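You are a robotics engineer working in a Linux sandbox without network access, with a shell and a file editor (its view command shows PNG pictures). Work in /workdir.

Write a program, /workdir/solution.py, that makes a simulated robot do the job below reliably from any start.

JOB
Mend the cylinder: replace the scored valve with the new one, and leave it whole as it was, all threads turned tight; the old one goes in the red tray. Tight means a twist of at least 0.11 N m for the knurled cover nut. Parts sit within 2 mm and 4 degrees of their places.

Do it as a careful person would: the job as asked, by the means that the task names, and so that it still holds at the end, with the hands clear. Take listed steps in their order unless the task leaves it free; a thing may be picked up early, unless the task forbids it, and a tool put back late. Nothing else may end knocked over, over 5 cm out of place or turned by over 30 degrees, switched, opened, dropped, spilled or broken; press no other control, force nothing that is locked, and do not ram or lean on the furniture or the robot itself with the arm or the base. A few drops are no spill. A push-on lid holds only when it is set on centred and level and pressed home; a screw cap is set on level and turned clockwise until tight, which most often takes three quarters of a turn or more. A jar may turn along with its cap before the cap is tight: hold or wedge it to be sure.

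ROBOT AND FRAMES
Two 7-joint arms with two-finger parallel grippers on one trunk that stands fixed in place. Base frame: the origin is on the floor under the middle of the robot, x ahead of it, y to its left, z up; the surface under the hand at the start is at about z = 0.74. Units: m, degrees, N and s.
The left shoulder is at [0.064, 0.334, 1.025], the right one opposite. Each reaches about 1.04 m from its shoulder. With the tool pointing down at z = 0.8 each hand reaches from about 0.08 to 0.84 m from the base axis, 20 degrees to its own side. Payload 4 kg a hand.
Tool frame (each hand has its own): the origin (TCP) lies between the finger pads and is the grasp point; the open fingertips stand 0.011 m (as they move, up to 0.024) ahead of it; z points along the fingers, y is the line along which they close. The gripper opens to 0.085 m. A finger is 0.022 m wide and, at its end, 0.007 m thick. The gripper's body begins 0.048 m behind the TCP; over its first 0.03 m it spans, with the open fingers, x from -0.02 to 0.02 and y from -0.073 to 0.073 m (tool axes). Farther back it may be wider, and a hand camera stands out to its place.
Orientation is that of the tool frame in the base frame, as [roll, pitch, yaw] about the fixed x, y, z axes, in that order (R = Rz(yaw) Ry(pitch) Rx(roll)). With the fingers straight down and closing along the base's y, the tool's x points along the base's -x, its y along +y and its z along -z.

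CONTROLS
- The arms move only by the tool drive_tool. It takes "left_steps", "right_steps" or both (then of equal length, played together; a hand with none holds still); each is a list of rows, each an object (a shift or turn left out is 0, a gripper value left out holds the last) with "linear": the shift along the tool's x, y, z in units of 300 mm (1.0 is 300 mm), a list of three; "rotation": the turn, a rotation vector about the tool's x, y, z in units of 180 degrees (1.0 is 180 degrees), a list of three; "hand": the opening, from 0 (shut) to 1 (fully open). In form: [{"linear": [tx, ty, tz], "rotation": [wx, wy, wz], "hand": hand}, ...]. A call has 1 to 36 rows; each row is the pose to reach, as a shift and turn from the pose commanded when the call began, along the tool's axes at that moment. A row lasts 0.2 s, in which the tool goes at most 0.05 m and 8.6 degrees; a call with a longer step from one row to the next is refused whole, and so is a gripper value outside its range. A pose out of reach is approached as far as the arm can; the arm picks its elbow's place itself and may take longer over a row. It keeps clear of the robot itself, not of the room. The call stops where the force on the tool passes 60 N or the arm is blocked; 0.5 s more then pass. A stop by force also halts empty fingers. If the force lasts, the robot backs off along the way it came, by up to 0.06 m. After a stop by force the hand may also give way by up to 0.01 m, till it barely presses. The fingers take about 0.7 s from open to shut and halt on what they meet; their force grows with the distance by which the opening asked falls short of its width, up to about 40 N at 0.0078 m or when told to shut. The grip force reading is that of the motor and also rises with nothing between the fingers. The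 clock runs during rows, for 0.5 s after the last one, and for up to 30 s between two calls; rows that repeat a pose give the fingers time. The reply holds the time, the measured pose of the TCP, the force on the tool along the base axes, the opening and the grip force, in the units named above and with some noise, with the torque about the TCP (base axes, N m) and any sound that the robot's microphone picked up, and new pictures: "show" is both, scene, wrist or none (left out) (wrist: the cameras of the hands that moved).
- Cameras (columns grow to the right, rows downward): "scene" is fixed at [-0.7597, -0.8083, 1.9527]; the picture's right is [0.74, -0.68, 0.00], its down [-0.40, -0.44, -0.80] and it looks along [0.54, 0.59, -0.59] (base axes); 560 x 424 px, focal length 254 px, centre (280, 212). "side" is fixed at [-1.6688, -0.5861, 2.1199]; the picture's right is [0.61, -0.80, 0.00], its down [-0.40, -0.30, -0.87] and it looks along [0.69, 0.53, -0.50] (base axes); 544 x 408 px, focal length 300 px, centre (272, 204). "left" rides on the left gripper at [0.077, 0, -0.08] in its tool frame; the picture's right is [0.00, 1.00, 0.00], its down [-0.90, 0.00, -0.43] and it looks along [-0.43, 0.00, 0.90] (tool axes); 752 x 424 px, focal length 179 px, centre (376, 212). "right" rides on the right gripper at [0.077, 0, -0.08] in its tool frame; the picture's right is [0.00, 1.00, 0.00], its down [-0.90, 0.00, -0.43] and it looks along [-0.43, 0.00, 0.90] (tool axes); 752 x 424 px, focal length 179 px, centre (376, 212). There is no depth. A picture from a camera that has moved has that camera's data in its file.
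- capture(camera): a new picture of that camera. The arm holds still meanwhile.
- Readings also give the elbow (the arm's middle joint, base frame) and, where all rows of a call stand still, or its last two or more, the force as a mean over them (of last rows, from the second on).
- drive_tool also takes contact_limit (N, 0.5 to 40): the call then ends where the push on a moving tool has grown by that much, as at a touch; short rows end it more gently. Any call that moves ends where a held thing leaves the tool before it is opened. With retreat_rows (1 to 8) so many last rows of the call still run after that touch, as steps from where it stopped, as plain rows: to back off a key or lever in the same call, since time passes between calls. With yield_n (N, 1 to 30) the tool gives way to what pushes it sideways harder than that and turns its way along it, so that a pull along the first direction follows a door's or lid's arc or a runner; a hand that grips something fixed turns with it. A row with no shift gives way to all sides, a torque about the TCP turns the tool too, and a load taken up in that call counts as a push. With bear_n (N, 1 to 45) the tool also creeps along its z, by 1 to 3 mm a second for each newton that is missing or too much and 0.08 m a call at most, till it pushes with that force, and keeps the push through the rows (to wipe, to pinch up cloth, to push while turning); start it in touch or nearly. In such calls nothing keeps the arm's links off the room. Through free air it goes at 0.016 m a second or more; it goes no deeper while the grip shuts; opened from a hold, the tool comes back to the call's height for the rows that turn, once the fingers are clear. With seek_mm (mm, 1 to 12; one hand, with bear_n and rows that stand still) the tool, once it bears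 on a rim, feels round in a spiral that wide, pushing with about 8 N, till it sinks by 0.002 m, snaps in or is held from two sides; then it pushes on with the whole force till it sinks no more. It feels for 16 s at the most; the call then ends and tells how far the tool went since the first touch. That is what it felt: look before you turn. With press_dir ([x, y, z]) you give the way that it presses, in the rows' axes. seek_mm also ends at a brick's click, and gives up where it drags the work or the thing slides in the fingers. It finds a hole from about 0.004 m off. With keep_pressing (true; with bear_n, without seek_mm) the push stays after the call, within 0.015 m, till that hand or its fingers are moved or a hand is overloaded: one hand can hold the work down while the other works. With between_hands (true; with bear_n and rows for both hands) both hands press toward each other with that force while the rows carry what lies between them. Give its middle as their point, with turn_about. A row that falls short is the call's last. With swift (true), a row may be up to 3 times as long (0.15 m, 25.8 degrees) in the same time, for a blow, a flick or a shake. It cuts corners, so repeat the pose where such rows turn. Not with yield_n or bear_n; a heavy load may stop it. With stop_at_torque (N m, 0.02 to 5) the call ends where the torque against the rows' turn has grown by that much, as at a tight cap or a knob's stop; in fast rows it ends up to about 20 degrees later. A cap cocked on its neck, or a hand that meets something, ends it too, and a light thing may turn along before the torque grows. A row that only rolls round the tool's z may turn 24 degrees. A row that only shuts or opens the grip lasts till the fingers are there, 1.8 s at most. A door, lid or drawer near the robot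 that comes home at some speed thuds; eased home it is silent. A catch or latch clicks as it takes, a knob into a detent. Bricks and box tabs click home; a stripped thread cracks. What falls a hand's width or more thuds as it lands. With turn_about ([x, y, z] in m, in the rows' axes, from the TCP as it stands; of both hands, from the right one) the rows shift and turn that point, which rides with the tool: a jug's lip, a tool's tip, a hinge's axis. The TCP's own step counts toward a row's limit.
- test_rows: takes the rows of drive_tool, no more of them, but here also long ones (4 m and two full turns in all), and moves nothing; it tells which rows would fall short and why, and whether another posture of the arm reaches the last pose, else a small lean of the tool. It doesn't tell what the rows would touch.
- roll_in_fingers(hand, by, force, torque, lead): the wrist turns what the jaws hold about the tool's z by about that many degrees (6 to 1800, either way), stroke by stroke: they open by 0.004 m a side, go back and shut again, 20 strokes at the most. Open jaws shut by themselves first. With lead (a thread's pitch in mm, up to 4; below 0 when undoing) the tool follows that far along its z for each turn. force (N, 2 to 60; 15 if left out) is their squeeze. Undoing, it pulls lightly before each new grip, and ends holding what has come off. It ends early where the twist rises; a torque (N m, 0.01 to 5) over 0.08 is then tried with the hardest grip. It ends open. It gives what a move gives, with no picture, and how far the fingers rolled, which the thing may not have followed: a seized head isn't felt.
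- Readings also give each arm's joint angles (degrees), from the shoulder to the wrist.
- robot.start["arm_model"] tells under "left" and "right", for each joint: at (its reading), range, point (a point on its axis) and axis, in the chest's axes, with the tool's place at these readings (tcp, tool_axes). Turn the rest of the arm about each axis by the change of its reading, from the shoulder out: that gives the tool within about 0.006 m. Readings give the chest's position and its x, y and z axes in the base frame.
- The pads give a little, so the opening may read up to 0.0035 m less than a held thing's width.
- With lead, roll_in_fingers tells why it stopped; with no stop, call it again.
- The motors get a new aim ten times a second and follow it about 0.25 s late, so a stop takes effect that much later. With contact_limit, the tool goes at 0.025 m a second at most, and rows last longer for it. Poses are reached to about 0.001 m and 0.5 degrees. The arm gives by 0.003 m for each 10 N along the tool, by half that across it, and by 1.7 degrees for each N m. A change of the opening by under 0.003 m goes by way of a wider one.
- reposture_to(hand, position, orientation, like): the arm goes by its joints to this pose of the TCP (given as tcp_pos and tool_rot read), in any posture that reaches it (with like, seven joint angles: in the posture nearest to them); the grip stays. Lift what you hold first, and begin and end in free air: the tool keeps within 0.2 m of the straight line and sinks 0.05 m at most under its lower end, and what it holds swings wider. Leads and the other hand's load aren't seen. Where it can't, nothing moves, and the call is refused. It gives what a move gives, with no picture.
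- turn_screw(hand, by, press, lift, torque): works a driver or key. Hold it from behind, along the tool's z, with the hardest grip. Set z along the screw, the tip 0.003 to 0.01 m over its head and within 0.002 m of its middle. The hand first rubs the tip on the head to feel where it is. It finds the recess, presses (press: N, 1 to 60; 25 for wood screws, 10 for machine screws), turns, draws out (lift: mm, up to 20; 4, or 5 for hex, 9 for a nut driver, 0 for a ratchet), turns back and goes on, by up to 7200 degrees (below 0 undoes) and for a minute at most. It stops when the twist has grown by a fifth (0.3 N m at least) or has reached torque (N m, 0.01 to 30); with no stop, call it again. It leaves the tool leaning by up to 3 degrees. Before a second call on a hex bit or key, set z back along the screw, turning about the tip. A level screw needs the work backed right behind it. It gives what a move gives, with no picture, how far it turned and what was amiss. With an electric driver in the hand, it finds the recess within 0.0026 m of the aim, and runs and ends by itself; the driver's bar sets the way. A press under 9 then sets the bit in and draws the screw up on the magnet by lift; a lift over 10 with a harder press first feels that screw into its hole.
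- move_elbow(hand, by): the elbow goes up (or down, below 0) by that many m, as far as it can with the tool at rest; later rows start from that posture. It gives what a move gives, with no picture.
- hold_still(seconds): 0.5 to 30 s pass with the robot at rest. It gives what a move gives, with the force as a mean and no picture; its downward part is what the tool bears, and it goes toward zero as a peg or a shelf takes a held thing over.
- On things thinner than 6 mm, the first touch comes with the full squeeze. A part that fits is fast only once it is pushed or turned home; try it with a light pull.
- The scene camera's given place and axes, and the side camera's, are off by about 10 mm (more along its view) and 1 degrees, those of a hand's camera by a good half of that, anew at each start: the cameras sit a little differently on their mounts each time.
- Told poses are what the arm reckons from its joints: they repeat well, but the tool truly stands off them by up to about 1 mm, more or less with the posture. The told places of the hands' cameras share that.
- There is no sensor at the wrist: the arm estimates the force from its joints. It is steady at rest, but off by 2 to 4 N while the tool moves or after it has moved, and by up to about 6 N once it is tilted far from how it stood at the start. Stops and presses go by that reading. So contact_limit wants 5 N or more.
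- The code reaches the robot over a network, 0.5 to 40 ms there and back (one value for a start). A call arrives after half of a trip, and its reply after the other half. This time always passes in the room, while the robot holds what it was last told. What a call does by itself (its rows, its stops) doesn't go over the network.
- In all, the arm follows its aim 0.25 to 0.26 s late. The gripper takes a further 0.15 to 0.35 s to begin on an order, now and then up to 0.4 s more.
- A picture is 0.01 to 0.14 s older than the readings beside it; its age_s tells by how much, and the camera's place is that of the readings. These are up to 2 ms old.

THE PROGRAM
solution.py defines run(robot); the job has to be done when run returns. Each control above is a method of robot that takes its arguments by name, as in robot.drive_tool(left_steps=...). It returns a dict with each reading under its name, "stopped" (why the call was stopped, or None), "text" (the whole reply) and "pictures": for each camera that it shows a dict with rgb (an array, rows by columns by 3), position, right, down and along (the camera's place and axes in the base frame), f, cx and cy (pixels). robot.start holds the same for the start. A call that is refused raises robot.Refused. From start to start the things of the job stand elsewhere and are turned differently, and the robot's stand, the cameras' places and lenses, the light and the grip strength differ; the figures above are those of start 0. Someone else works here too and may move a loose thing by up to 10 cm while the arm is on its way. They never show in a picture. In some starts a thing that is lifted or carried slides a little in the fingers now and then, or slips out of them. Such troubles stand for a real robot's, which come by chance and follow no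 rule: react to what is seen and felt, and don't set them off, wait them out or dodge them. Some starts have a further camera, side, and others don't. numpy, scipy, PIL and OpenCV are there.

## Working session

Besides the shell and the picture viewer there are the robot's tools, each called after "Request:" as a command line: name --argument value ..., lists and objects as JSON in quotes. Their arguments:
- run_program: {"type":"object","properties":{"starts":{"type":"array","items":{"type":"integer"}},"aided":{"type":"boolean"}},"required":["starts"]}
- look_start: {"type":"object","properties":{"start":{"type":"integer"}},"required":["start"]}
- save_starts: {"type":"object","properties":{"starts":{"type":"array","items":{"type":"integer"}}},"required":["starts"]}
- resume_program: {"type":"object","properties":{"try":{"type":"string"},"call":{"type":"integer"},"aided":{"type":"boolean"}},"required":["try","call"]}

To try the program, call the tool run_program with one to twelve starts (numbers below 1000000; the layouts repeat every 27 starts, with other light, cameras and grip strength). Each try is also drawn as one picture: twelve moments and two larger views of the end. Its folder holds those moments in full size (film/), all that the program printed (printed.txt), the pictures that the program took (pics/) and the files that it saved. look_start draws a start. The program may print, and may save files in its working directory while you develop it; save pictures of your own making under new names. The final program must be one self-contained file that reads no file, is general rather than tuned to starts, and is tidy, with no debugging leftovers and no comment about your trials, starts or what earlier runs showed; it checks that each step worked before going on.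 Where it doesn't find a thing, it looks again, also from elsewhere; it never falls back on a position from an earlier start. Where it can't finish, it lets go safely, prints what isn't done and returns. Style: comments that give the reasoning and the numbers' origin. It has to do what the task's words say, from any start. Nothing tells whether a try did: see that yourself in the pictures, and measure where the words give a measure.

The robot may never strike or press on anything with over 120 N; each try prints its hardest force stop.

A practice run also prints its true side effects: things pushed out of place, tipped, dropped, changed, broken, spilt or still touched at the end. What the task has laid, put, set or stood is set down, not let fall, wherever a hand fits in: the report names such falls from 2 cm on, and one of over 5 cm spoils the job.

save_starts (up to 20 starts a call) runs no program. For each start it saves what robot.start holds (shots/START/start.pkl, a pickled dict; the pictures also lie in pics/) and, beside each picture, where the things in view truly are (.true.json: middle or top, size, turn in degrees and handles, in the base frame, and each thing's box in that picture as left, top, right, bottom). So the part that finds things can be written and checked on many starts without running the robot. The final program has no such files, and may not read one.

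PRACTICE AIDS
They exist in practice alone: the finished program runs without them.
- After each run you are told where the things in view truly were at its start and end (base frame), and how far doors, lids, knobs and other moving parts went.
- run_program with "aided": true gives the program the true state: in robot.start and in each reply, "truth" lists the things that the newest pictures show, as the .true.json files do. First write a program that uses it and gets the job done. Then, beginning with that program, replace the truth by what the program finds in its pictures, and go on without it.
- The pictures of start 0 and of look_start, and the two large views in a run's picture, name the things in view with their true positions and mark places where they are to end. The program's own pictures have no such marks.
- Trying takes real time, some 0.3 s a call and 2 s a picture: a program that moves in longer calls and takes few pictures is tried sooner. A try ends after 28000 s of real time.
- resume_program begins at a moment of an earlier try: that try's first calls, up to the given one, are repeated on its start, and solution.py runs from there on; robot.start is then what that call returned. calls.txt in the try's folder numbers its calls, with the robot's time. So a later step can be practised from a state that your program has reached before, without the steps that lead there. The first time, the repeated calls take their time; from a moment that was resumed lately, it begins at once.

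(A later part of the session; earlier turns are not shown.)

```bash
cd /workdir && ls . dev runs && cat dev/base.py && cat dev/e5.py
```

```text
.:
dev
pics
runs
shots
solution.py
start0

dev:
base.py
cal_008_start0.pkl
cal_008_start27.pkl
e1.py
e2.py
e3.py
e4.py
e5.py
show.py
t1.py
t2.py
t3.py
t4.py
t5.py
vis0.py

runs:
003_start0
004_start0
005_start0
006_start0
007_start0
008_start0
008_start27
009_start0
010_start1
010_start10
010_start11
010_start16
010_start2
010_start24
010_start3
010_start4
010_start5
010_start6
010_start7
010_start8
011_start1
011_start10
011_start11
011_start16
011_start2
011_start24
011_start3
011_start4
011_start5
011_start6
011_start7
011_start8
import numpy as np, cv2, pickle
from scipy.spatial.transform import Rotation as Rot

def down(yaw=0.0, lean=0.0):
    return Rot.from_euler('z', yaw, degrees=True).as_matrix() @ Rot.from_euler('y', -lean, degrees=True).as_matrix() @ np.diag([-1., 1., -1.])

class Arm:
    def __init__(s, robot, side='right'):
        s.robot, s.side, s.r = robot, side, robot.start
        s.sync()
    def sync(s):
        s.cp, s.cR = s.p, s.R
    def call(s, name, **kw):
        s.r = getattr(s.robot, name)(**kw); s.log(name)
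        if name != 'hold_still': s.sync()
    def truth(s, *names):
        r = s.robot.capture(camera=s.side)
        for t in r.get('truth') or []:
            if any(n in t['name'] for n in names): print('   T', t['name'], t.get('centre'), t.get('yaw'), t.get('tilt'))
    def g(s, k): return s.r[f'{s.side}_{k}']
    @property
    def p(s): return np.array(s.g('tcp_pos'), float)
    @property
    def R(s): return Rot.from_euler('xyz', s.g('tool_rot'), degrees=True).as_matrix()
    def log(s, tag=''):
        r = s.r
        print(tag, 't', r['t'], s.g('tcp_pos'), s.g('tool_rot'), 'F', s.g('contact_force'), 'M', s.g('moment'), 'w', s.g('gripper_width'), s.g('gripper_force'), 'j', s.g('joint angles'), 'stop:', r['stopped'])
        extra = [l for l in r['text'].split('\n') if not l.startswith(('left', 'right', 'chest', 't:', 'stopped'))]
        if extra: print('   >>', extra)
    def drive(s, rows, **kw):
        s.r = s.robot.drive_tool(**{s.side + '_steps': rows}, **kw)
        return s.r
    def move(s, p=None, R=None, hand=None, step=0.04, turn=8.0, hold=0, **kw):
        p = s.cp if p is None else np.array(p, float)
        R = s.cR if R is None else R
        while True:
            d = s.cR.T @ (p - s.cp)
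            w = Rot.from_matrix(s.cR.T @ R).as_rotvec(degrees=True)
            n = max(1, int(np.ceil(max(np.linalg.norm(d) / step, np.linalg.norm(w) / turn))))
            m = min(n, 36 - hold)
            rows = [dict(linear=(d * k / n / .3).tolist(), rotation=(w * k / n / 180).tolist()) for k in list(range(1, m + 1)) + [m] * hold]
            if hand is not None:
                for r in rows: r['hand'] = float(np.clip(hand / .085, 0, 1))
            s.drive(rows, **kw)
            s.cp, s.cR = s.cp + s.cR @ d * m / n, s.cR @ Rot.from_rotvec(w * m / n, degrees=True).as_matrix()
            if s.r['stopped']: s.sync()
            if m == n or s.r['stopped']: return s.r
    def grip(s, w, n=1):
        return s.drive([dict(hand=float(np.clip(w / .085, 0, 1)))] * n)
    def snap(s, name, *names):
        r = s.robot.capture(camera=s.side)
        pic = r['pictures'][s.side]
        pickle.dump(dict(pic=pic, p=s.p, R=s.R, truth=r.get('truth'), w=s.g('gripper_width'), keys=list(r)), open(f'{name}.pkl', 'wb'))
        for t in r.get('truth') or []:
            if any(n in t['name'] for n in names): print('   T', t['name'], t.get('centre'), t.get('yaw'), t.get('tilt'))
        return pic
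    def look(s, target, dist, yaw, lean):
        R = down(yaw, lean)
        cam = np.array(target) - dist * (R @ [-.43, 0, .903])
        return s.move(cam - R @ [.077, 0, -.08], R)
    def roll(s, deg, dz=0, **kw):
        n = int(np.ceil(abs(deg) / 23.9))
        s.drive([dict(linear=[0, 0, dz * k / n / .3], rotation=[0, 0, deg * k / n / 180]) for k in range(1, n + 1)], **kw)
        s.cp = s.cp + s.cR[:, 2] * dz
        s.cR = s.cR @ Rot.from_euler('z', deg, degrees=True).as_matrix()
        if s.r['stopped'] or 'bear_n' in kw: s.sync()
import builtins, traceback
LOG = open('log.txt', 'w')
def print(*a): builtins.print(*a, file=LOG, flush=True)
def wrap(a): return (a + 180) % 360 - 180
def yaw_of(R): return np.degrees(np.arctan2(-R[1,0], -R[0,0]))
def run(robot):
    try: job(robot)
    except Exception: builtins.print(traceback.format_exc()[-400:])
def job(robot):
    a = Arm(robot); L = Arm(robot, 'left')
    W = {}
    def note(tr):
        for t in tr or []:
            if 'nut' not in t['name']: W[t['name']] = t
    note(robot.start['truth'])
    cnt = [0]
    def snap(name, what=None):
        cnt[0] += 1
        r = robot.capture(camera='right'); a.r['truth'] = r['truth']
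        pickle.dump(dict(pic=r['pictures']['right'], p=a.p, R=a.R, truth=r['truth'], w=a.g('gripper_width')), open(f'{cnt[0]:03d}_{name}.pkl', 'wb'))
        note(r['truth'])
        return near(what, 'snap ' + name) if what else None
    def near(what, tag):
        c = [t for t in a.r.get('truth') or [] if what in t['name']]
        if not c: print('  N', tag, 'unseen'); return None
        t = min(c, key=lambda t: np.linalg.norm(t['centre'] - a.p))
        print('  N', tag, a.r['t'], what, t['centre'], t['yaw'], t['tilt'], 'rel', ((t['centre'] - a.p) @ a.R * 1000).round(1), round(wrap(t['yaw'] - yaw_of(a.R))), 'w', a.g('gripper_width'), a.g('gripper_force'), a.r['stopped'], a.r.get('sound'))
        return t
    def exact(p, yaw):
        a.move(p, down(yaw), hold=2)
        for k in range(2):
            e = a.p - p; print('  err', (e * 1000).round(1))
            a.sync()
            if np.linalg.norm(e) < .0005: break
            a.move(p, down(yaw), hold=2)
    def travel(p, yaw, what=None, hand=None):
        def chk(tag):
            if what: near(what, tag)
            if a.r['stopped']: a.log(tag)
            if what and (a.r['stopped'] or a.g('gripper_width') < .008):
                snap('lost', what); a.call('hold_still', seconds=2); a.move([*a.cp[:2], .95], hand=.085); snap('lost', what); raise RuntimeError('lost ' + what)
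        if a.cp[2] < .893: a.move([*a.cp[:2], .897]); chk('up')
        j = a.g('joint angles')[6]; d = wrap(j + yaw - yaw_of(a.cR)) - j
        if abs(d) > 10:
            a.roll(-d); chk('roll'); t0 = a.r['t']; e0 = a.g('elbow')
            if abs(a.g('joint angles')[2]) > 35:
                a.r = robot.move_elbow(hand='right', by=.3); a.log(f'elbow {t0} {e0} {a.g("elbow")}'); chk('elbow')
        a.move([*p[:2], max(p[2], .897)], down(yaw), hand=hand); chk('over')
        exact(np.array(p), yaw); chk('there')
    def bear(n=5):
        a.drive([{}] * 8, bear_n=n); a.log('bear'); a.sync()
    L.move([.40, .25, 1.10], down(0)); L.log('left')
    C = np.array(W['steam chest cover']['centre'][:2])
    travel([*C, 1.04], 180)
    for i, d in enumerate([(-.02, .12), (-.02, -.12), (-.14, 0)]):
        a.move([*(C + d), 1.04], hold=2); snap(f'survey{i}')
    for i, (y, d, z) in enumerate([(180, (0, 0), .96), (270, (0, 0), .89), (270, (.05, 0.02), .90), (180, (0, 0), .89), (90, (0, 0), .89), (90, (-.05, -0.02), .90), (20, (0, 0), .89)]):
        travel([*(C + d), z], y); snap(f'cal{i}')
    travel([*C, .91], 180)
    for i, t in enumerate((-20, 20)):
        a.move([*C, .91], down(180) @ Rot.from_euler('x', t, degrees=True).as_matrix(), hold=3); a.log('tilt'); snap(f'tilt{i}')
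    a.move([*C, .91], down(180), hand=0.003); exact(np.array([*(C + [0, .032]), .872]), 180); snap('shut'); bear(); a.call('hold_still', seconds=.5)
    obst = [(np.array(t['centre'][:2]), np.hypot(*t['size'][:2]) / 2) for n, t in W.items() if 'centre' in t and 'leaflet' not in n] + [(C, .1)]
    def spot(r):
        g = np.array([(x, y) for x in np.arange(.36, C[0] + .03, .01) for y in np.arange(-.75, -.25, .01)])
        g = g[np.min([np.linalg.norm(g - c, axis=1) - q for c, q in obst], 0) > r]
        p = g[np.linalg.norm(g - C, axis=1).argmin()]; obst.append((p, r - .03)); return p
    def away(p): return np.degrees(np.arctan2(*(C - p)[::-1]))
    studs = [C + [.0335 * sx, .0415 * sy] for sx, sy in [(-1, 1), (1, -1), (1, 1), (-1, -1)]]
    cs = spot(.09); spots = [spot(.045) for s in studs]
    def tyaw(p): return min((90, 180, 270), key=lambda y: abs(wrap(y - away(p))))
    for i, nut in enumerate(studs):
        travel([*nut, .885], 60, hand=.028); snap(f'pre{i}')
        a.move([*nut, .8655], down(60), step=.005, contact_limit=10); a.log()
        for k in range(7):
            a.grip(.010 if k else 0); a.roll(-270, -.00075); a.grip(.025); a.roll(270)
        for k in range(6):
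            a.call('roll_in_fingers', hand='right', by=-1800, force=25, lead=-1.0)
            if a.r['stopped']: break
        snap(f'off{i}', 'nut')
        travel([*spots[i], .773], tyaw(spots[i]), 'nut'); snap(f'held{i}', 'nut'); bear(); near('nut', 'down')
        a.grip(.04); a.move([*spots[i], .79], hold=2); snap(f'put{i}', 'nut')
    travel([*C, .895], 180, hand=.04); snap('cov0')
    a.move([*C, .865], step=.005, contact_limit=10); a.grip(0); snap('cov1', 'chest cover')
    a.move([*C, .897], step=.004, contact_limit=15); snap('cov2', 'chest cover')
    travel([*cs, .778], tyaw(cs), 'chest cover'); snap('cov3', 'chest cover'); bear()
    a.grip(.06); a.move([*cs, .81], hold=2); snap('cov4', 'chest cover')
    travel([*(C + [0, .05]), .88], 90, hand=.085); snap('in0', 'scored')
    travel([*(C + [0, -.002]), .88], 90, hand=.03); snap('in1', 'scored')
    a.move([*(C + [0, -.002]), .844], step=.005, contact_limit=10); a.log(); a.grip(0); a.log(); snap('old0', 'scored')
    a.move([*(C + [0, -.002]), .897], step=.004, contact_limit=15); a.log(); snap('old1', 'scored')
    tr = np.array(W['red tray']['centre'][:2]); travel([*tr, .897], tyaw(tr), 'scored'); snap('tray0', 'red tray')
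    tr = np.array(W['red tray']['centre'][:2]); travel([*tr, .785], tyaw(tr), 'scored'); snap('old2', 'scored'); bear()
    a.grip(.04); a.move([*tr, .82], hold=2); snap('tray1', 'scored')
    travel([*(C + [0, .05]), .88], 90, hand=.085); snap('empty')
    for k in range(2):
        v = W['new valve']; p = np.array(v['centre'][:2]); u = np.array([np.cos(np.radians(v['yaw'])), np.sin(np.radians(v['yaw']))])
        flip = int(abs(wrap(v['yaw'] - away(p))) > 90); y = v['yaw'] + 180 * flip; p = p - .0035 * u
        travel([*p, (.88, .80)[k]], y, hand=.04); snap(f'new{k}', 'new valve')
    a.move([*p, .772], step=.005, contact_limit=10); a.log(); a.grip(0); snap('new2', 'new valve')
    q = C + [0, -.002]; travel([*q, .872], -90 + 180 * flip, 'new valve'); t = snap('new3', 'new valve')
    if t: q = q + C + [0, -.0055] - t['centre'][:2]; exact(np.array([*q, .872]), -90 + 180 * flip + wrap(-90 - t['yaw']))
    a.move([*q, .848], step=.003, contact_limit=8); a.log(); bear(); snap('new4', 'new valve'); a.grip(.03); a.move([*q, .88], step=.01, hold=2); snap('new5', 'new valve')
    travel([*(C + [0, .05]), .88], 90, hand=.085); snap('new6', 'new valve')
    for k in range(2):
        v = W['steam chest cover']; p = np.array(v['centre'][:2]); y = min((v['yaw'] + 90, v['yaw'] - 90), key=lambda y: abs(wrap(y - tyaw(cs))))
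        travel([*p, (.88, .81)[k]], y, hand=.045); snap(f'cov{5+k}', 'chest cover')
    a.move([*p, .771], step=.005, contact_limit=10); a.grip(0); snap('cov7', 'chest cover')
    travel([*C, .888], 180, 'chest cover'); t = snap('cov8', 'chest cover'); q = C
    if t: q = 2 * C - t['centre'][:2]; exact(np.array([*q, .888]), 180)
    a.move([*q, .868], step=.003, contact_limit=8); a.log(); bear(8)
    if a.p[2] > .872: a.drive([{}] * 8, bear_n=10, seek_mm=3); a.log('seek'); a.sync()
    snap('cov9', 'chest cover'); a.grip(.04)
    for i, nut in enumerate(studs):
        p = spots[i]
        travel([*p, .79], tyaw(p), hand=.04); p = np.array(snap(f'get{i}', 'nut')['centre'][:2])
        exact(np.array([*p, .785]), tyaw(spots[i])); a.move([*p, .7655], step=.005, contact_limit=10); a.grip(0); snap(f'got{i}', 'nut')
        travel([*nut, .892], 270, 'nut'); t = snap(f'hover{i}', 'nut')
        q = nut + (a.p[:2] - t['centre'][:2] if t else 0); exact(np.array([*q, .882]), 270); snap(f'low{i}', 'nut')
        bear()
        if a.p[2] > .874: a.drive([{}] * 8, bear_n=8, seek_mm=3); a.log('seek'); a.sync()
        snap(f'on{i}', 'nut')
        for k in range(8):
            a.roll(240, .00067, stop_at_torque=.15); a.log('fw'); a.grip(.025)
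            if k == 0: a.move(a.p + [0, 0, .0005])
            a.roll(-240)
            if k < 7: a.grip(.011)
        snap(f'most{i}', 'nut')
        for k in range(3):
            a.call('roll_in_fingers', hand='right', by=1800, force=15, lead=1.0, torque=.17)
            if a.r['stopped']: break
        a.move([*a.cp[:2], .89], hold=2); snap(f'tight{i}', 'nut')
    travel([*C, .96], 180, hand=.085); snap('end')
```

```bash
cd /workdir && cat dev/vis0.py && cat dev/t4.py && cat dev/t5.py && cat dev/show.py
```

```text
import numpy as np, cv2, pickle
from scipy.spatial.transform import Rotation as Rot
from scipy.optimize import least_squares
from scipy import ndimage
MM=.001
def pose(p=(0,0,0), yaw=0., R=None):
    T=np.eye(4); T[:3,:3]=Rot.from_euler('z',yaw,degrees=True).as_matrix() if R is None else R; T[:3,3]=p; return T
def nudge(v):
    return pose(np.asarray(v[:3])*MM, R=Rot.from_rotvec(v[3:6],degrees=True).as_matrix())
def apply(T,P): return np.asarray(P)@T[:3,:3].T+T[:3,3]
class Prism:
    def __init__(s, outline, z0, z1, T=np.eye(4), drawn='tbs'):
        o=np.array(outline,float)*MM; n=len(o)
        lo,hi=np.c_[o,np.full(n,z0*MM)],np.c_[o,np.full(n,z1*MM)]
        side=np.cross(np.roll(lo,-1,0)-lo,[0,0,1]); side/=np.linalg.norm(side,axis=1)[:,None]
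        N=np.vstack([side,[0,0,1],[0,0,-1]])@T[:3,:3].T; lo,hi=apply(T,lo),apply(T,hi)
        s.N=N; s.d=(N*np.vstack([lo,hi[0],lo[0]])).sum(1); s.corners=np.vstack([lo,hi])
        s.edges=[]
        for i in range(n):
            j=(i+1)%n
            if 't' in drawn: s.edges.append((hi[i],hi[j],N[i],N[n]))
            if 'b' in drawn: s.edges.append((lo[i],lo[j],N[i],N[n+1]))
            if 's' in drawn: s.edges.append((lo[j],hi[j],N[i],N[j]))
    def hides(s,P,eye):
        a=P@s.N.T-s.d+1e-5; b=(eye-P)@s.N.T
        t=-a/np.where(np.abs(b)<1e-12,1e-12,b)
        return np.maximum(np.where(b<0,t,-9).max(1),0)<np.minimum(np.where(b>=0,t,9).min(1),1)
def box(x0,x1,y0,y1,z0,z1,**k): return Prism([(x0,y0),(x1,y0),(x1,y1),(x0,y1)],z0,z1,**k)
def drum(x,y,r,z0,z1,n=24,ph=0,**k):
    a=np.radians(ph+np.arange(n)*360/n); return Prism(np.c_[x+r*np.cos(a),y+r*np.sin(a)],z0,z1,**k)
class Shape:
    def __init__(s,solids,gap=1.5):
        s.solids=solids; rows=[]
        for so in solids:
            for a,b,n1,n2 in so.edges:
                L=np.linalg.norm(b-a); k=max(1,round(L/gap/MM))
                rows+=[(a+(b-a)*(i+.5)/k,(b-a)/L,n1,n2) for i in range(k)]
        s.P,s.D,s.N1,s.N2=np.array(rows).transpose(1,0,2)
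    def seen(s,T,view):
        eye=apply(np.linalg.inv(T),view.T[:3,3])
        f1=((eye-s.P)*s.N1).sum(1)>0; f2=((eye-s.P)*s.N2).sum(1)>0
        ok=np.where((s.N1*s.N2).sum(1)<.6,f1|f2,f1!=f2)
        P,D=s.P[ok],s.D[ok]
        for so in s.solids:
            k=~so.hides(P,eye); P,D=P[k],D[k]
        return P,D
class View:
    mount=np.zeros(8)
    def __init__(s,f):
        d=pickle.load(open(f,'rb')); p=d['pic']; s.d=d
        s.rgb=p['rgb']; s.f=p['f']; s.c=np.array([p['cx'],p['cy']])-.5
        s.told=pose(p['position'],R=Rot.from_matrix(np.array([p['right'],p['down'],p['along']]).T).as_matrix())
        g=cv2.GaussianBlur(np.sqrt(s.rgb.astype(np.float32)+8),(0,0),.6)
        s.gx,s.gy=cv2.Scharr(g,-1,1,0)/32,cv2.Scharr(g,-1,0,1)/32
        s.off=np.zeros(3)
    @property
    def T(s): return pose(s.off*MM)@s.told@nudge(View.mount)
    def project(s,P):
        T=s.T; q=(P-T[:3,3])@T[:3,:3]; u=q[...,:2]/q[...,2:]
        return s.c+s.f*(1+View.mount[6]*.01)*u*(1+.01*View.mount[7]*(u**2).sum(-1,keepdims=True))
    def hit(s,uv,z):
        T=s.T; d=T[:3,:3]@np.r_[(np.array(uv)-s.c)/s.f,1]; return T[:3,3]+d*(z-T[2,3])/d[2]
    def match(s,shape,T,reach):
        P,D=shape.seen(T,s); uv=s.project(apply(T,P)); t=s.project(apply(T,P+D*1e-4))-uv
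        n=np.c_[-t[:,1],t[:,0]]/np.linalg.norm(t,axis=1)[:,None]
        o=np.arange(-reach,reach+.01,.125); q=(uv[:,None]+n[:,None]*o[:,None]).astype(np.float32)
        gx,gy=(cv2.remap(g,q[...,0],q[...,1],cv2.INTER_CUBIC) for g in (s.gx,s.gy))
        g=np.linalg.norm(gx*n[:,0,None,None]+gy*n[:,1,None,None],axis=2)
        pk=np.zeros_like(g); pk[:,1:-1]=np.where((g[:,1:-1]>=g[:,2:])&(g[:,1:-1]>g[:,:-2]),g[:,1:-1],0)
        k=(pk*np.exp(-(o/reach)**2)).argmax(1); ok=pk[np.arange(len(k)),k]>.2
        return P[ok],(uv+n*o[k,None])[ok],n[ok]
def overlay(v,items,box_,sc=5):
    x0,y0,x1,y1=box_; im=cv2.resize(np.ascontiguousarray(v.rgb[y0:y1,x0:x1,::-1]),None,fx=sc,fy=sc,interpolation=cv2.INTER_CUBIC)
    im=(255*(im/255.)**.7).astype(np.uint8)
    for sh,T in items:
        for u in v.project(apply(T,sh.seen(T,v)[0])):
            cv2.circle(im,tuple(int(a) for a in (u-[x0,y0]+.5)*sc),1,(255,255,0),-1)
    return im
exec(open('dev/vis0.py').read())
def dots(v,P,rad,R=7):
    # grey blob near the projection
    im=v.rgb.astype(np.float32); out=[]
    for p,r,kind in zip(P,rad,[0]*4+[1]*4):
        u=v.project(p); s=r*MM*v.f/np.linalg.norm(p-v.T[:3,3])/1.41
        c=(im[...,2]-im[...,0]*.85)/(cv2.GaussianBlur(im[...,0],(0,0),3)+5) if kind==0 else im[...,2]/255
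        L=cv2.GaussianBlur(c,(0,0),s*.8)-cv2.GaussianBlur(c,(0,0),s*1.3)
        w=cv2.getRectSubPix(L,(2*R+1,2*R+1),tuple(u.round())); w=cv2.resize(w,None,fx=15,fy=15,interpolation=cv2.INTER_LANCZOS4)
        k=np.array(np.unravel_index(w.argmax(),w.shape))[::-1]; out.append((u.round()+(k-7)/15-R,w.max()))
    return out
S=np.array([(sx,sy,1) for sx in(-1,1) for sy in (-1,1)])
body=Shape([box(-58,58,-48,48,9,110)])
for run in ('008_start27','008_start0'):
    V=[View(f'runs/{run}/cal{y}.pkl') for y in range(0,360,60)]+[View(f'runs/{run}/at0.pkl')]
    if run.endswith('start0'): V+=[View(f'runs/003_start0/cyl{y}.pkl') for y in (1,2,3)]+[View('runs/004_start0/n2.pkl')]
    View.mount=np.zeros(8); T0=pose([.55,-.47,.74],-90)
    x=np.r_[np.zeros(11),41.5,33.5,111.5,65,55,10]
    def pts(x): return apply(T0@nudge([x[8],x[9],0,0,0,x[10]]),np.vstack([S*x[11:14],S*x[14:17]])*MM)
    for R in (9,6,3):
        obs=[]
        for v in V:
            P=pts(x)
            for i,(u,q) in enumerate(dots(v,P,[3]*4+[4.5]*4,R)):
                if q>.02 and (i<4 or not body.solids[0].hides(apply(np.linalg.inv(T0),P[i:i+1]),apply(np.linalg.inv(T0),v.T[:3,3]))[0]) and (u[1]<250 or v.d['w']>.08): obs.append((v,i,u))
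        def res(x):
            View.mount=x[:8]; P=pts(x)
            return np.concatenate([v.project(P[i])-u for v,i,u in obs]+[x[:8]*[.05,.05,.05,.3,.3,.3,.05,100],[(x[13]-111.5)*10]])
        r=least_squares(res,x,loss='cauchy',f_scale=R/5); x=r.x; res(x)
    print(run,x.round(2),np.median(np.abs(r.fun)).round(2)); 
    for v in V: print([(i,*np.round(e,1).tolist()) for (w,i,u),e in zip(obs,r.fun[:2*len(obs)].reshape(-1,2)) if w is v])
    pickle.dump((View.mount,T0@nudge([x[8],x[9],0,0,0,x[10]])),open(f'dev/cal_{run}.pkl','wb'))
exec(open('dev/vis0.py').read())
run='008_start0'; View.mount,T=pickle.load(open(f'dev/cal_{run}.pkl','rb'))
def plan(v,T,z,half,res):
    g=np.arange(-half,half,res)+res/2; X,Y=np.meshgrid(g,-g)
    uv=v.project(apply(T,np.dstack([X,Y,X*0+z])*MM)).astype(np.float32)
    im=cv2.remap(np.ascontiguousarray(v.rgb[...,::-1]),uv[...,0],uv[...,1],cv2.INTER_CUBIC); im=(255*(im/255.)**.6).astype(np.uint8)
    st=10 if half>40 else 5
    for a in range(-half,half+1,st):
        for b in range(-half,half+1,st): cv2.drawMarker(im,(int((a+half)/res),int((half-b)/res)),(255,255,0) if a and b else (0,0,255),0,5,1)
    return im
V=lambda n,r=run:View(f'runs/{r}/{n}.pkl')
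Tv=pose([.555-.0012,-.319+.0006,.74],-166)
ims=[plan(V('in180b'),T,94,50,1/6),plan(V('in90b'),T,92,30,.1),plan(V('in270b'),T,72,50,1/6),plan(V('v2','003_start0'),Tv,20,30,.1),plan(V('v5','003_start0'),Tv,20,30,.1),plan(V('cal240'),T,8,100,1/3),plan(V('cov2'),pose([0,0,.0305])@T,100,50,1/6),plan(V('cov3'),pose([.379,-.2795,.74],-90),6,50,1/6),plan(V('put1'),pose([.3595,-.5395,.74],-90),12,30,.1)]
cv2.imwrite('pics/a.png',np.vstack([np.hstack(ims[i:i+3]) for i in (0,3,6)]))
import sys,pickle,cv2,numpy as np
# show.py out scale x0,y0,x1,y1 cols files...
out,sc,box,cols=sys.argv[1],float(sys.argv[2]),[int(v) for v in sys.argv[3].split(',')],int(sys.argv[4])
ims=[]
for f in sys.argv[5:]:
    im=pickle.load(open(f,'rb'))['pic']['rgb'][...,::-1] if f.endswith('pkl') else cv2.imread(f)
    im=cv2.resize(np.ascontiguousarray(im[box[1]:box[3],box[0]:box[2]]),None,fx=abs(sc),fy=abs(sc),interpolation=cv2.INTER_CUBIC)
    if sc<0: im=np.ascontiguousarray(im[::-1,::-1])
    cv2.putText(im,'/'.join(f.split('/')[1:])[-40:],(3,14),0,.45,(0,255,0),1)
    ims.append(im)
while len(ims)%cols: ims.append(ims[0]*0)
cv2.imwrite('pics/'+out,np.vstack([np.hstack(ims[i:i+cols]) for i in range(0,len(ims),cols)]))
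```

```bash
cd /workdir && grep -n -A200 "snap on0" runs/011_start8/log.txt | grep -E "snap (on|most|tight|low)|^[0-9]+-(fw|roll_in|bear|seek)" | sed -e "s/ j \[[^]]*\]//" | cut -c1-230 | head -70
```

```text
203:  N snap on0 784.4 nut [0.617, -0.428, 0.852] -157.0 0 rel [-1.4  0.2 19.8] -67 w 0.0148 44.0 None None
204-fw t 786.0 [0.6174, -0.4271, 0.8716] [-179.9, -0.4, 42.1] F [1.0, 0.1, -0.5] M [-0.4, 0.14, 0.17] w 0.0148 43.7 stop: stopped in row 4 (right hand): the torque grew by the amount asked; the commanded pose is now the measured o
205-fw t 794.9 [0.6172, -0.4276, 0.872] [179.7, 0.2, 166.9] F [-0.1, 0.1, -0.9] M [-0.36, 0.13, 0.22] w 0.0152 16.1 stop: stopped in row 3 (right hand): the torque grew by the amount asked; the commanded pose is now the measured o
206-fw t 802.6 [0.6164, -0.4277, 0.871] [-179.8, -0.4, 21.8] F [0.2, -1.4, -1.4] M [-0.06, 0.1, 0.08] w 0.0148 15.7 stop: stopped in row 9 (right hand): the torque grew by the amount asked; the commanded pose is now the measured o
207-fw t 812.9 [0.6163, -0.4277, 0.8694] [-179.3, -0.1, -28.7] F [-0.3, -0.9, -1.5] M [-0.32, -0.05, -0.07] w 0.0148 15.1 stop: None
208-fw t 820.1 [0.6162, -0.4278, 0.8706] [179.8, 0.5, -168.4] F [0.9, 0.8, -1.8] M [-0.04, -0.24, -0.02] w 0.0159 20.7 stop: stopped in row 2 (right hand): the torque grew by the amount asked; the commanded pose is now the measure
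209-fw t 825.4 [0.6158, -0.4275, 0.8699] [179.5, 0.0, 166.2] F [-1.6, 0.2, -0.9] M [-0.19, -0.04, 0.12] w 0.0148 14.9 stop: stopped in row 3 (right hand): the torque grew by the amount asked; the commanded pose is now the measured
210-fw t 832.0 [0.6162, -0.4274, 0.8692] [179.5, -0.1, 149.5] F [1.1, 0.8, 0.3] M [-0.39, -0.04, 0.17] w 0.0148 16.8 stop: stopped in row 4 (right hand): the torque grew by the amount asked; the commanded pose is now the measured 
211-fw t 840.6 [0.6167, -0.4281, 0.8674] [-179.0, -0.1, -29.1] F [4.7, 2.1, -1.4] M [-0.27, 0.3, 0.09] w 0.0148 17.7 stop: None
212-  N snap most0 845.6 nut [0.617, -0.428, 0.85] 38.0 0 rel [-1.8  0.2 17.5] 7 w 0.0252 0.0 None None
213-roll_in_fingers t 906.3 [0.6166, -0.4281, 0.8645] [-179.6, 0.7, -93.1] F [1.1, 0.1, -2.9] M [-0.19, 0.21, -0.02] w 0.0241 0.1 stop: None
215-roll_in_fingers t 968.3 [0.6165, -0.4276, 0.8644] [-179.6, 0.6, -77.5] F [0.3, 0.4, -2.5] M [-0.33, -0.1, -0.08] w 0.0229 0.0 stop: None
217-roll_in_fingers t 983.1 [0.6166, -0.4278, 0.8643] [179.7, 0.6, -151.1] F [-0.2, -0.4, -3.7] M [-0.22, 0.0, 0.03] w 0.0229 0.1 stop: the twist at the wrist rose to the torque asked for
219-  N snap tight0 984.2 nut [0.617, -0.428, 0.846] -173.0 0 rel [-0.1 -0.7 44.1] 158 w 0.0229 0.1 None None
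233-  N snap low1 1006.0 nut [0.683, -0.511, 0.863] 23.0 0 rel [-0.2 -0.4 19.2] 113 w 0.0148 43.4 None None
234-bear t 1008.2 [0.684, -0.5107, 0.8719] [179.8, -0.1, 90.4] F [0.0, 0.7, 5.0] M [-0.13, 0.4, 0.22] w 0.0148 44.1 stop: None
235-  N snap on1 1008.2 nut [0.684, -0.511, 0.852] 23.0 0 rel [-0.3 -0.1 19.9] 113 w 0.0148 44.1 None None
236-fw t 1009.6 [0.6838, -0.5107, 0.8718] [179.9, -0.1, 55.0] F [0.5, -0.6, -0.4] M [-0.26, -0.05, 0.24] w 0.0148 43.8 stop: stopped in row 3 (right hand): the torque grew by the amount asked; the commanded pose is now the measure
237-fw t 1020.6 [0.6844, -0.5117, 0.8703] [-179.4, -0.3, -51.1] F [3.5, 0.3, -2.5] M [-0.13, -0.13, 0.04] w 0.0148 15.0 stop: None
238-fw t 1031.7 [0.6838, -0.5105, 0.8691] [-179.6, 0.1, -50.9] F [1.8, 3.2, -1.7] M [-0.26, -0.31, 0.12] w 0.0148 18.0 stop: None
239-fw t 1045.3 [0.6837, -0.5108, 0.869] [-179.6, -0.1, -50.9] F [0.9, 0.9, -4.1] M [-0.13, 0.07, 0.17] w 0.0148 17.2 stop: stopped in row 11 (right hand): the torque grew by the amount asked; the commanded pose is now the measure
240-fw t 1054.9 [0.6839, -0.5106, 0.8678] [-179.5, -0.7, 9.7] F [3.1, -1.1, -3.2] M [-0.16, 0.22, 0.15] w 0.0155 21.0 stop: stopped in row 10 (right hand): the torque grew by the amount asked; the commanded pose is now the measure
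241-fw t 1066.7 [0.6835, -0.5107, 0.8662] [-179.0, 0.2, -50.6] F [0.1, -2.1, -2.4] M [-0.04, 0.23, -0.05] w 0.0148 14.9 stop: None
242-fw t 1075.8 [0.6838, -0.5109, 0.8661] [179.5, -0.9, 80.8] F [1.0, -0.2, -2.0] M [-0.36, 0.18, 0.07] w 0.0155 20.7 stop: stopped in row 6 (right hand): the torque grew by the amount asked; the commanded pose is now the measured
243-fw t 1084.9 [0.6838, -0.5107, 0.8657] [179.3, -1.0, 88.2] F [2.4, 0.1, -2.3] M [-0.38, 0.21, 0.11] w 0.0155 20.7 stop: stopped in row 5 (right hand): the torque grew by the amount asked; the commanded pose is now the measured 
244-  N snap most1 1089.0 nut [0.684, -0.511, 0.848] 121.0 0 rel [-0.2 -0.3 17.2] 112 w 0.0248 0.1 None None
245-roll_in_fingers t 1162.8 [0.6836, -0.5105, 0.8649] [179.8, -1.2, 39.8] F [0.1, -0.1, -1.7] M [-0.12, 0.12, 0.03] w 0.0229 0.0 stop: None
247-roll_in_fingers t 1179.3 [0.6838, -0.5106, 0.8645] [-179.7, -0.5, -14.0] F [1.5, 0.0, -1.9] M [-0.14, 0.1, 0.0] w 0.0229 0.1 stop: the twist at the wrist rose to the torque asked for
249-  N snap tight1 1180.5 nut [0.684, -0.511, 0.846] 8.0 0 rel [ 0.   0.7 44.4] -158 w 0.0229 0.0 None None
265-  N snap low2 1207.2 nut [0.684, -0.428, 0.863] 22.0 0 rel [-0.7 -0.3 19.4] 112 w 0.0148 43.3 None None
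266-bear t 1209.3 [0.6838, -0.4278, 0.8714] [-180.0, -0.1, 89.6] F [-2.3, 0.5, 5.0] M [-0.19, 0.28, 0.05] w 0.0148 43.8 stop: None
267-  N snap on2 1209.3 nut [0.684, -0.428, 0.852] 22.0 0 rel [-0.2  0.2 19.4] 112 w 0.0148 43.8 None None
268-fw t 1210.3 [0.6837, -0.4279, 0.8713] [-179.9, -0.2, 79.3] F [0.4, 0.9, -1.7] M [-0.28, 0.18, 0.16] w 0.0148 43.6 stop: stopped in row 2 (right hand): the torque grew by the amount asked; the commanded pose is now the measured
269-fw t 1219.4 [0.6838, -0.4276, 0.8705] [-179.6, -0.4, 31.9] F [1.3, 1.0, -2.2] M [-0.42, 0.18, 0.13] w 0.0155 18.2 stop: stopped in row 9 (right hand): the torque grew by the amount asked; the commanded pose is now the measured
270-fw t 1229.7 [0.6835, -0.4278, 0.8693] [-179.6, 0.3, -40.2] F [0.0, 0.0, -2.4] M [-0.46, 0.13, 0.0] w 0.0159 21.3 stop: None
271-fw t 1239.3 [0.684, -0.4271, 0.8688] [-179.9, -0.9, 76.0] F [1.1, -0.9, -2.8] M [-0.2, -0.08, 0.05] w 0.0148 14.9 stop: stopped in row 7 (right hand): the torque grew by the amount asked; the commanded pose is now the measured
272-fw t 1248.6 [0.6836, -0.4281, 0.8677] [-179.5, -0.8, 52.1] F [-1.8, -1.6, -2.8] M [-0.38, -0.22, -0.12] w 0.0148 18.8 stop: stopped in row 8 (right hand): the torque grew by the amount asked; the commanded pose is now the meas
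273-fw t 1257.5 [0.6831, -0.4257, 0.8672] [179.1, -1.0, 107.9] F [0.1, 0.2, -3.8] M [-0.47, -0.06, -0.01] w 0.0148 18.7 stop: stopped in row 5 (right hand): the torque grew by the amount asked; the commanded pose is now the measur
274-fw t 1268.6 [0.6842, -0.4287, 0.8665] [-178.4, -1.1, -38.6] F [11.0, -5.4, -1.7] M [-0.56, 0.01, -0.2] w 0.0152 17.0 stop: None
275-fw t 1278.9 [0.681, -0.426, 0.8661] [178.9, 0.5, 146.9] F [0.8, -0.2, -3.1] M [-0.38, 0.13, 0.13] w 0.0148 18.5 stop: stopped in row 3 (right hand): the torque grew by the amount asked; the commanded pose is now the measured o
276-  N snap most2 1282.2 nut [0.684, -0.428, 0.849] 33.0 0 rel [-1.5 -2.8 16.8] 11 w 0.0252 0.0 None None
277-roll_in_fingers t 1312.0 [0.6836, -0.4274, 0.8647] [-179.7, -1.1, 19.3] F [0.3, -0.8, -5.1] M [-0.08, -0.07, 0.06] w 0.0241 0.0 stop: the twist at the wrist rose to the torque asked for
279-  N snap tight2 1313.1 nut [0.684, -0.428, 0.848] 41.0 0 rel [-0.3  1.1 42.1] -158 w 0.0241 0.1 None None
295-  N snap low3 1342.3 nut [0.617, -0.511, 0.863] -158.0 1 rel [-0.  -0.3 19.5] -68 w 0.0148 44.0 None None
296-bear t 1344.5 [0.6169, -0.5113, 0.8714] [179.5, 0.0, 90.0] F [-4.2, 1.7, 4.7] M [-0.3, -0.16, 0.24] w 0.0148 44.1 stop: None
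297-  N snap on3 1344.5 nut [0.617, -0.511, 0.852] -158.0 0 rel [ 0.3 -0.1 19.4] -68 w 0.0148 44.1 None None
298-fw t 1350.2 [0.6175, -0.5105, 0.8706] [180.0, 0.5, -149.7] F [-3.4, 2.2, 4.5] M [-0.13, -0.21, 0.18] w 0.0148 44.1 stop: None
299-fw t 1362.2 [0.616, -0.5112, 0.8648] [180.0, 0.3, -150.1] F [-5.0, 0.4, -2.4] M [-0.2, 0.43, 0.08] w 0.0148 13.8 stop: None
300-fw t 1373.3 [0.6165, -0.511, 0.8639] [-180.0, 0.3, -150.2] F [-4.9, -2.4, -2.8] M [-0.09, 0.08, -0.04] w 0.0148 14.0 stop: None
301-fw t 1385.1 [0.6158, -0.5114, 0.8642] [179.9, 0.2, -150.0] F [-3.9, -2.0, -4.8] M [-0.06, -0.06, 0.03] w 0.0148 13.6 stop: None
302-fw t 1393.2 [0.6168, -0.5109, 0.8644] [179.8, -0.2, 77.9] F [-0.2, -0.7, -3.0] M [-0.33, 0.07, -0.1] w 0.0155 17.0 stop: stopped in row 2 (right hand): the torque grew by the amount asked; the commanded pose is now the measure
303-fw t 1401.5 [0.6166, -0.5104, 0.8643] [179.7, -0.2, 143.7] F [0.3, 2.1, -2.3] M [-0.6, 0.15, 0.05] w 0.0148 15.0 stop: stopped in row 4 (right hand): the torque grew by the amount asked; the commanded pose is now the measured 
304-fw t 1408.4 [0.6163, -0.5097, 0.8645] [179.6, -0.9, 120.7] F [-1.2, 0.5, -4.0] M [-0.1, -0.15, -0.06] w 0.0148 15.1 stop: stopped in row 5 (right hand): the torque grew by the amount asked; the commanded pose is now the measur
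305-fw t 1416.0 [0.6167, -0.5107, 0.8642] [179.4, -0.2, 162.8] F [0.5, -0.9, -3.7] M [-0.33, -0.08, -0.02] w 0.0152 15.6 stop: stopped in row 2 (right hand): the torque grew by the amount asked; the commanded pose is now the measu
306-  N snap most3 1419.5 nut [0.617, -0.511, 0.849] -168.0 0 rel [-0.3 -1.8 14.9] 172 w 0.0252 0.0 None None
307-roll_in_fingers t 1434.8 [0.6172, -0.511, 0.8645] [179.5, 0.0, 161.4] F [-0.2, -0.3, -4.3] M [-0.3, -0.06, -0.1] w 0.0241 0.1 stop: the twist at the wrist rose to the torque asked for
309-  N snap tight3 1435.9 nut [0.617, -0.511, 0.849] 133.0 0 rel [-0.  -0.7 41. ] 152 w 0.0241 0.0 None None
```

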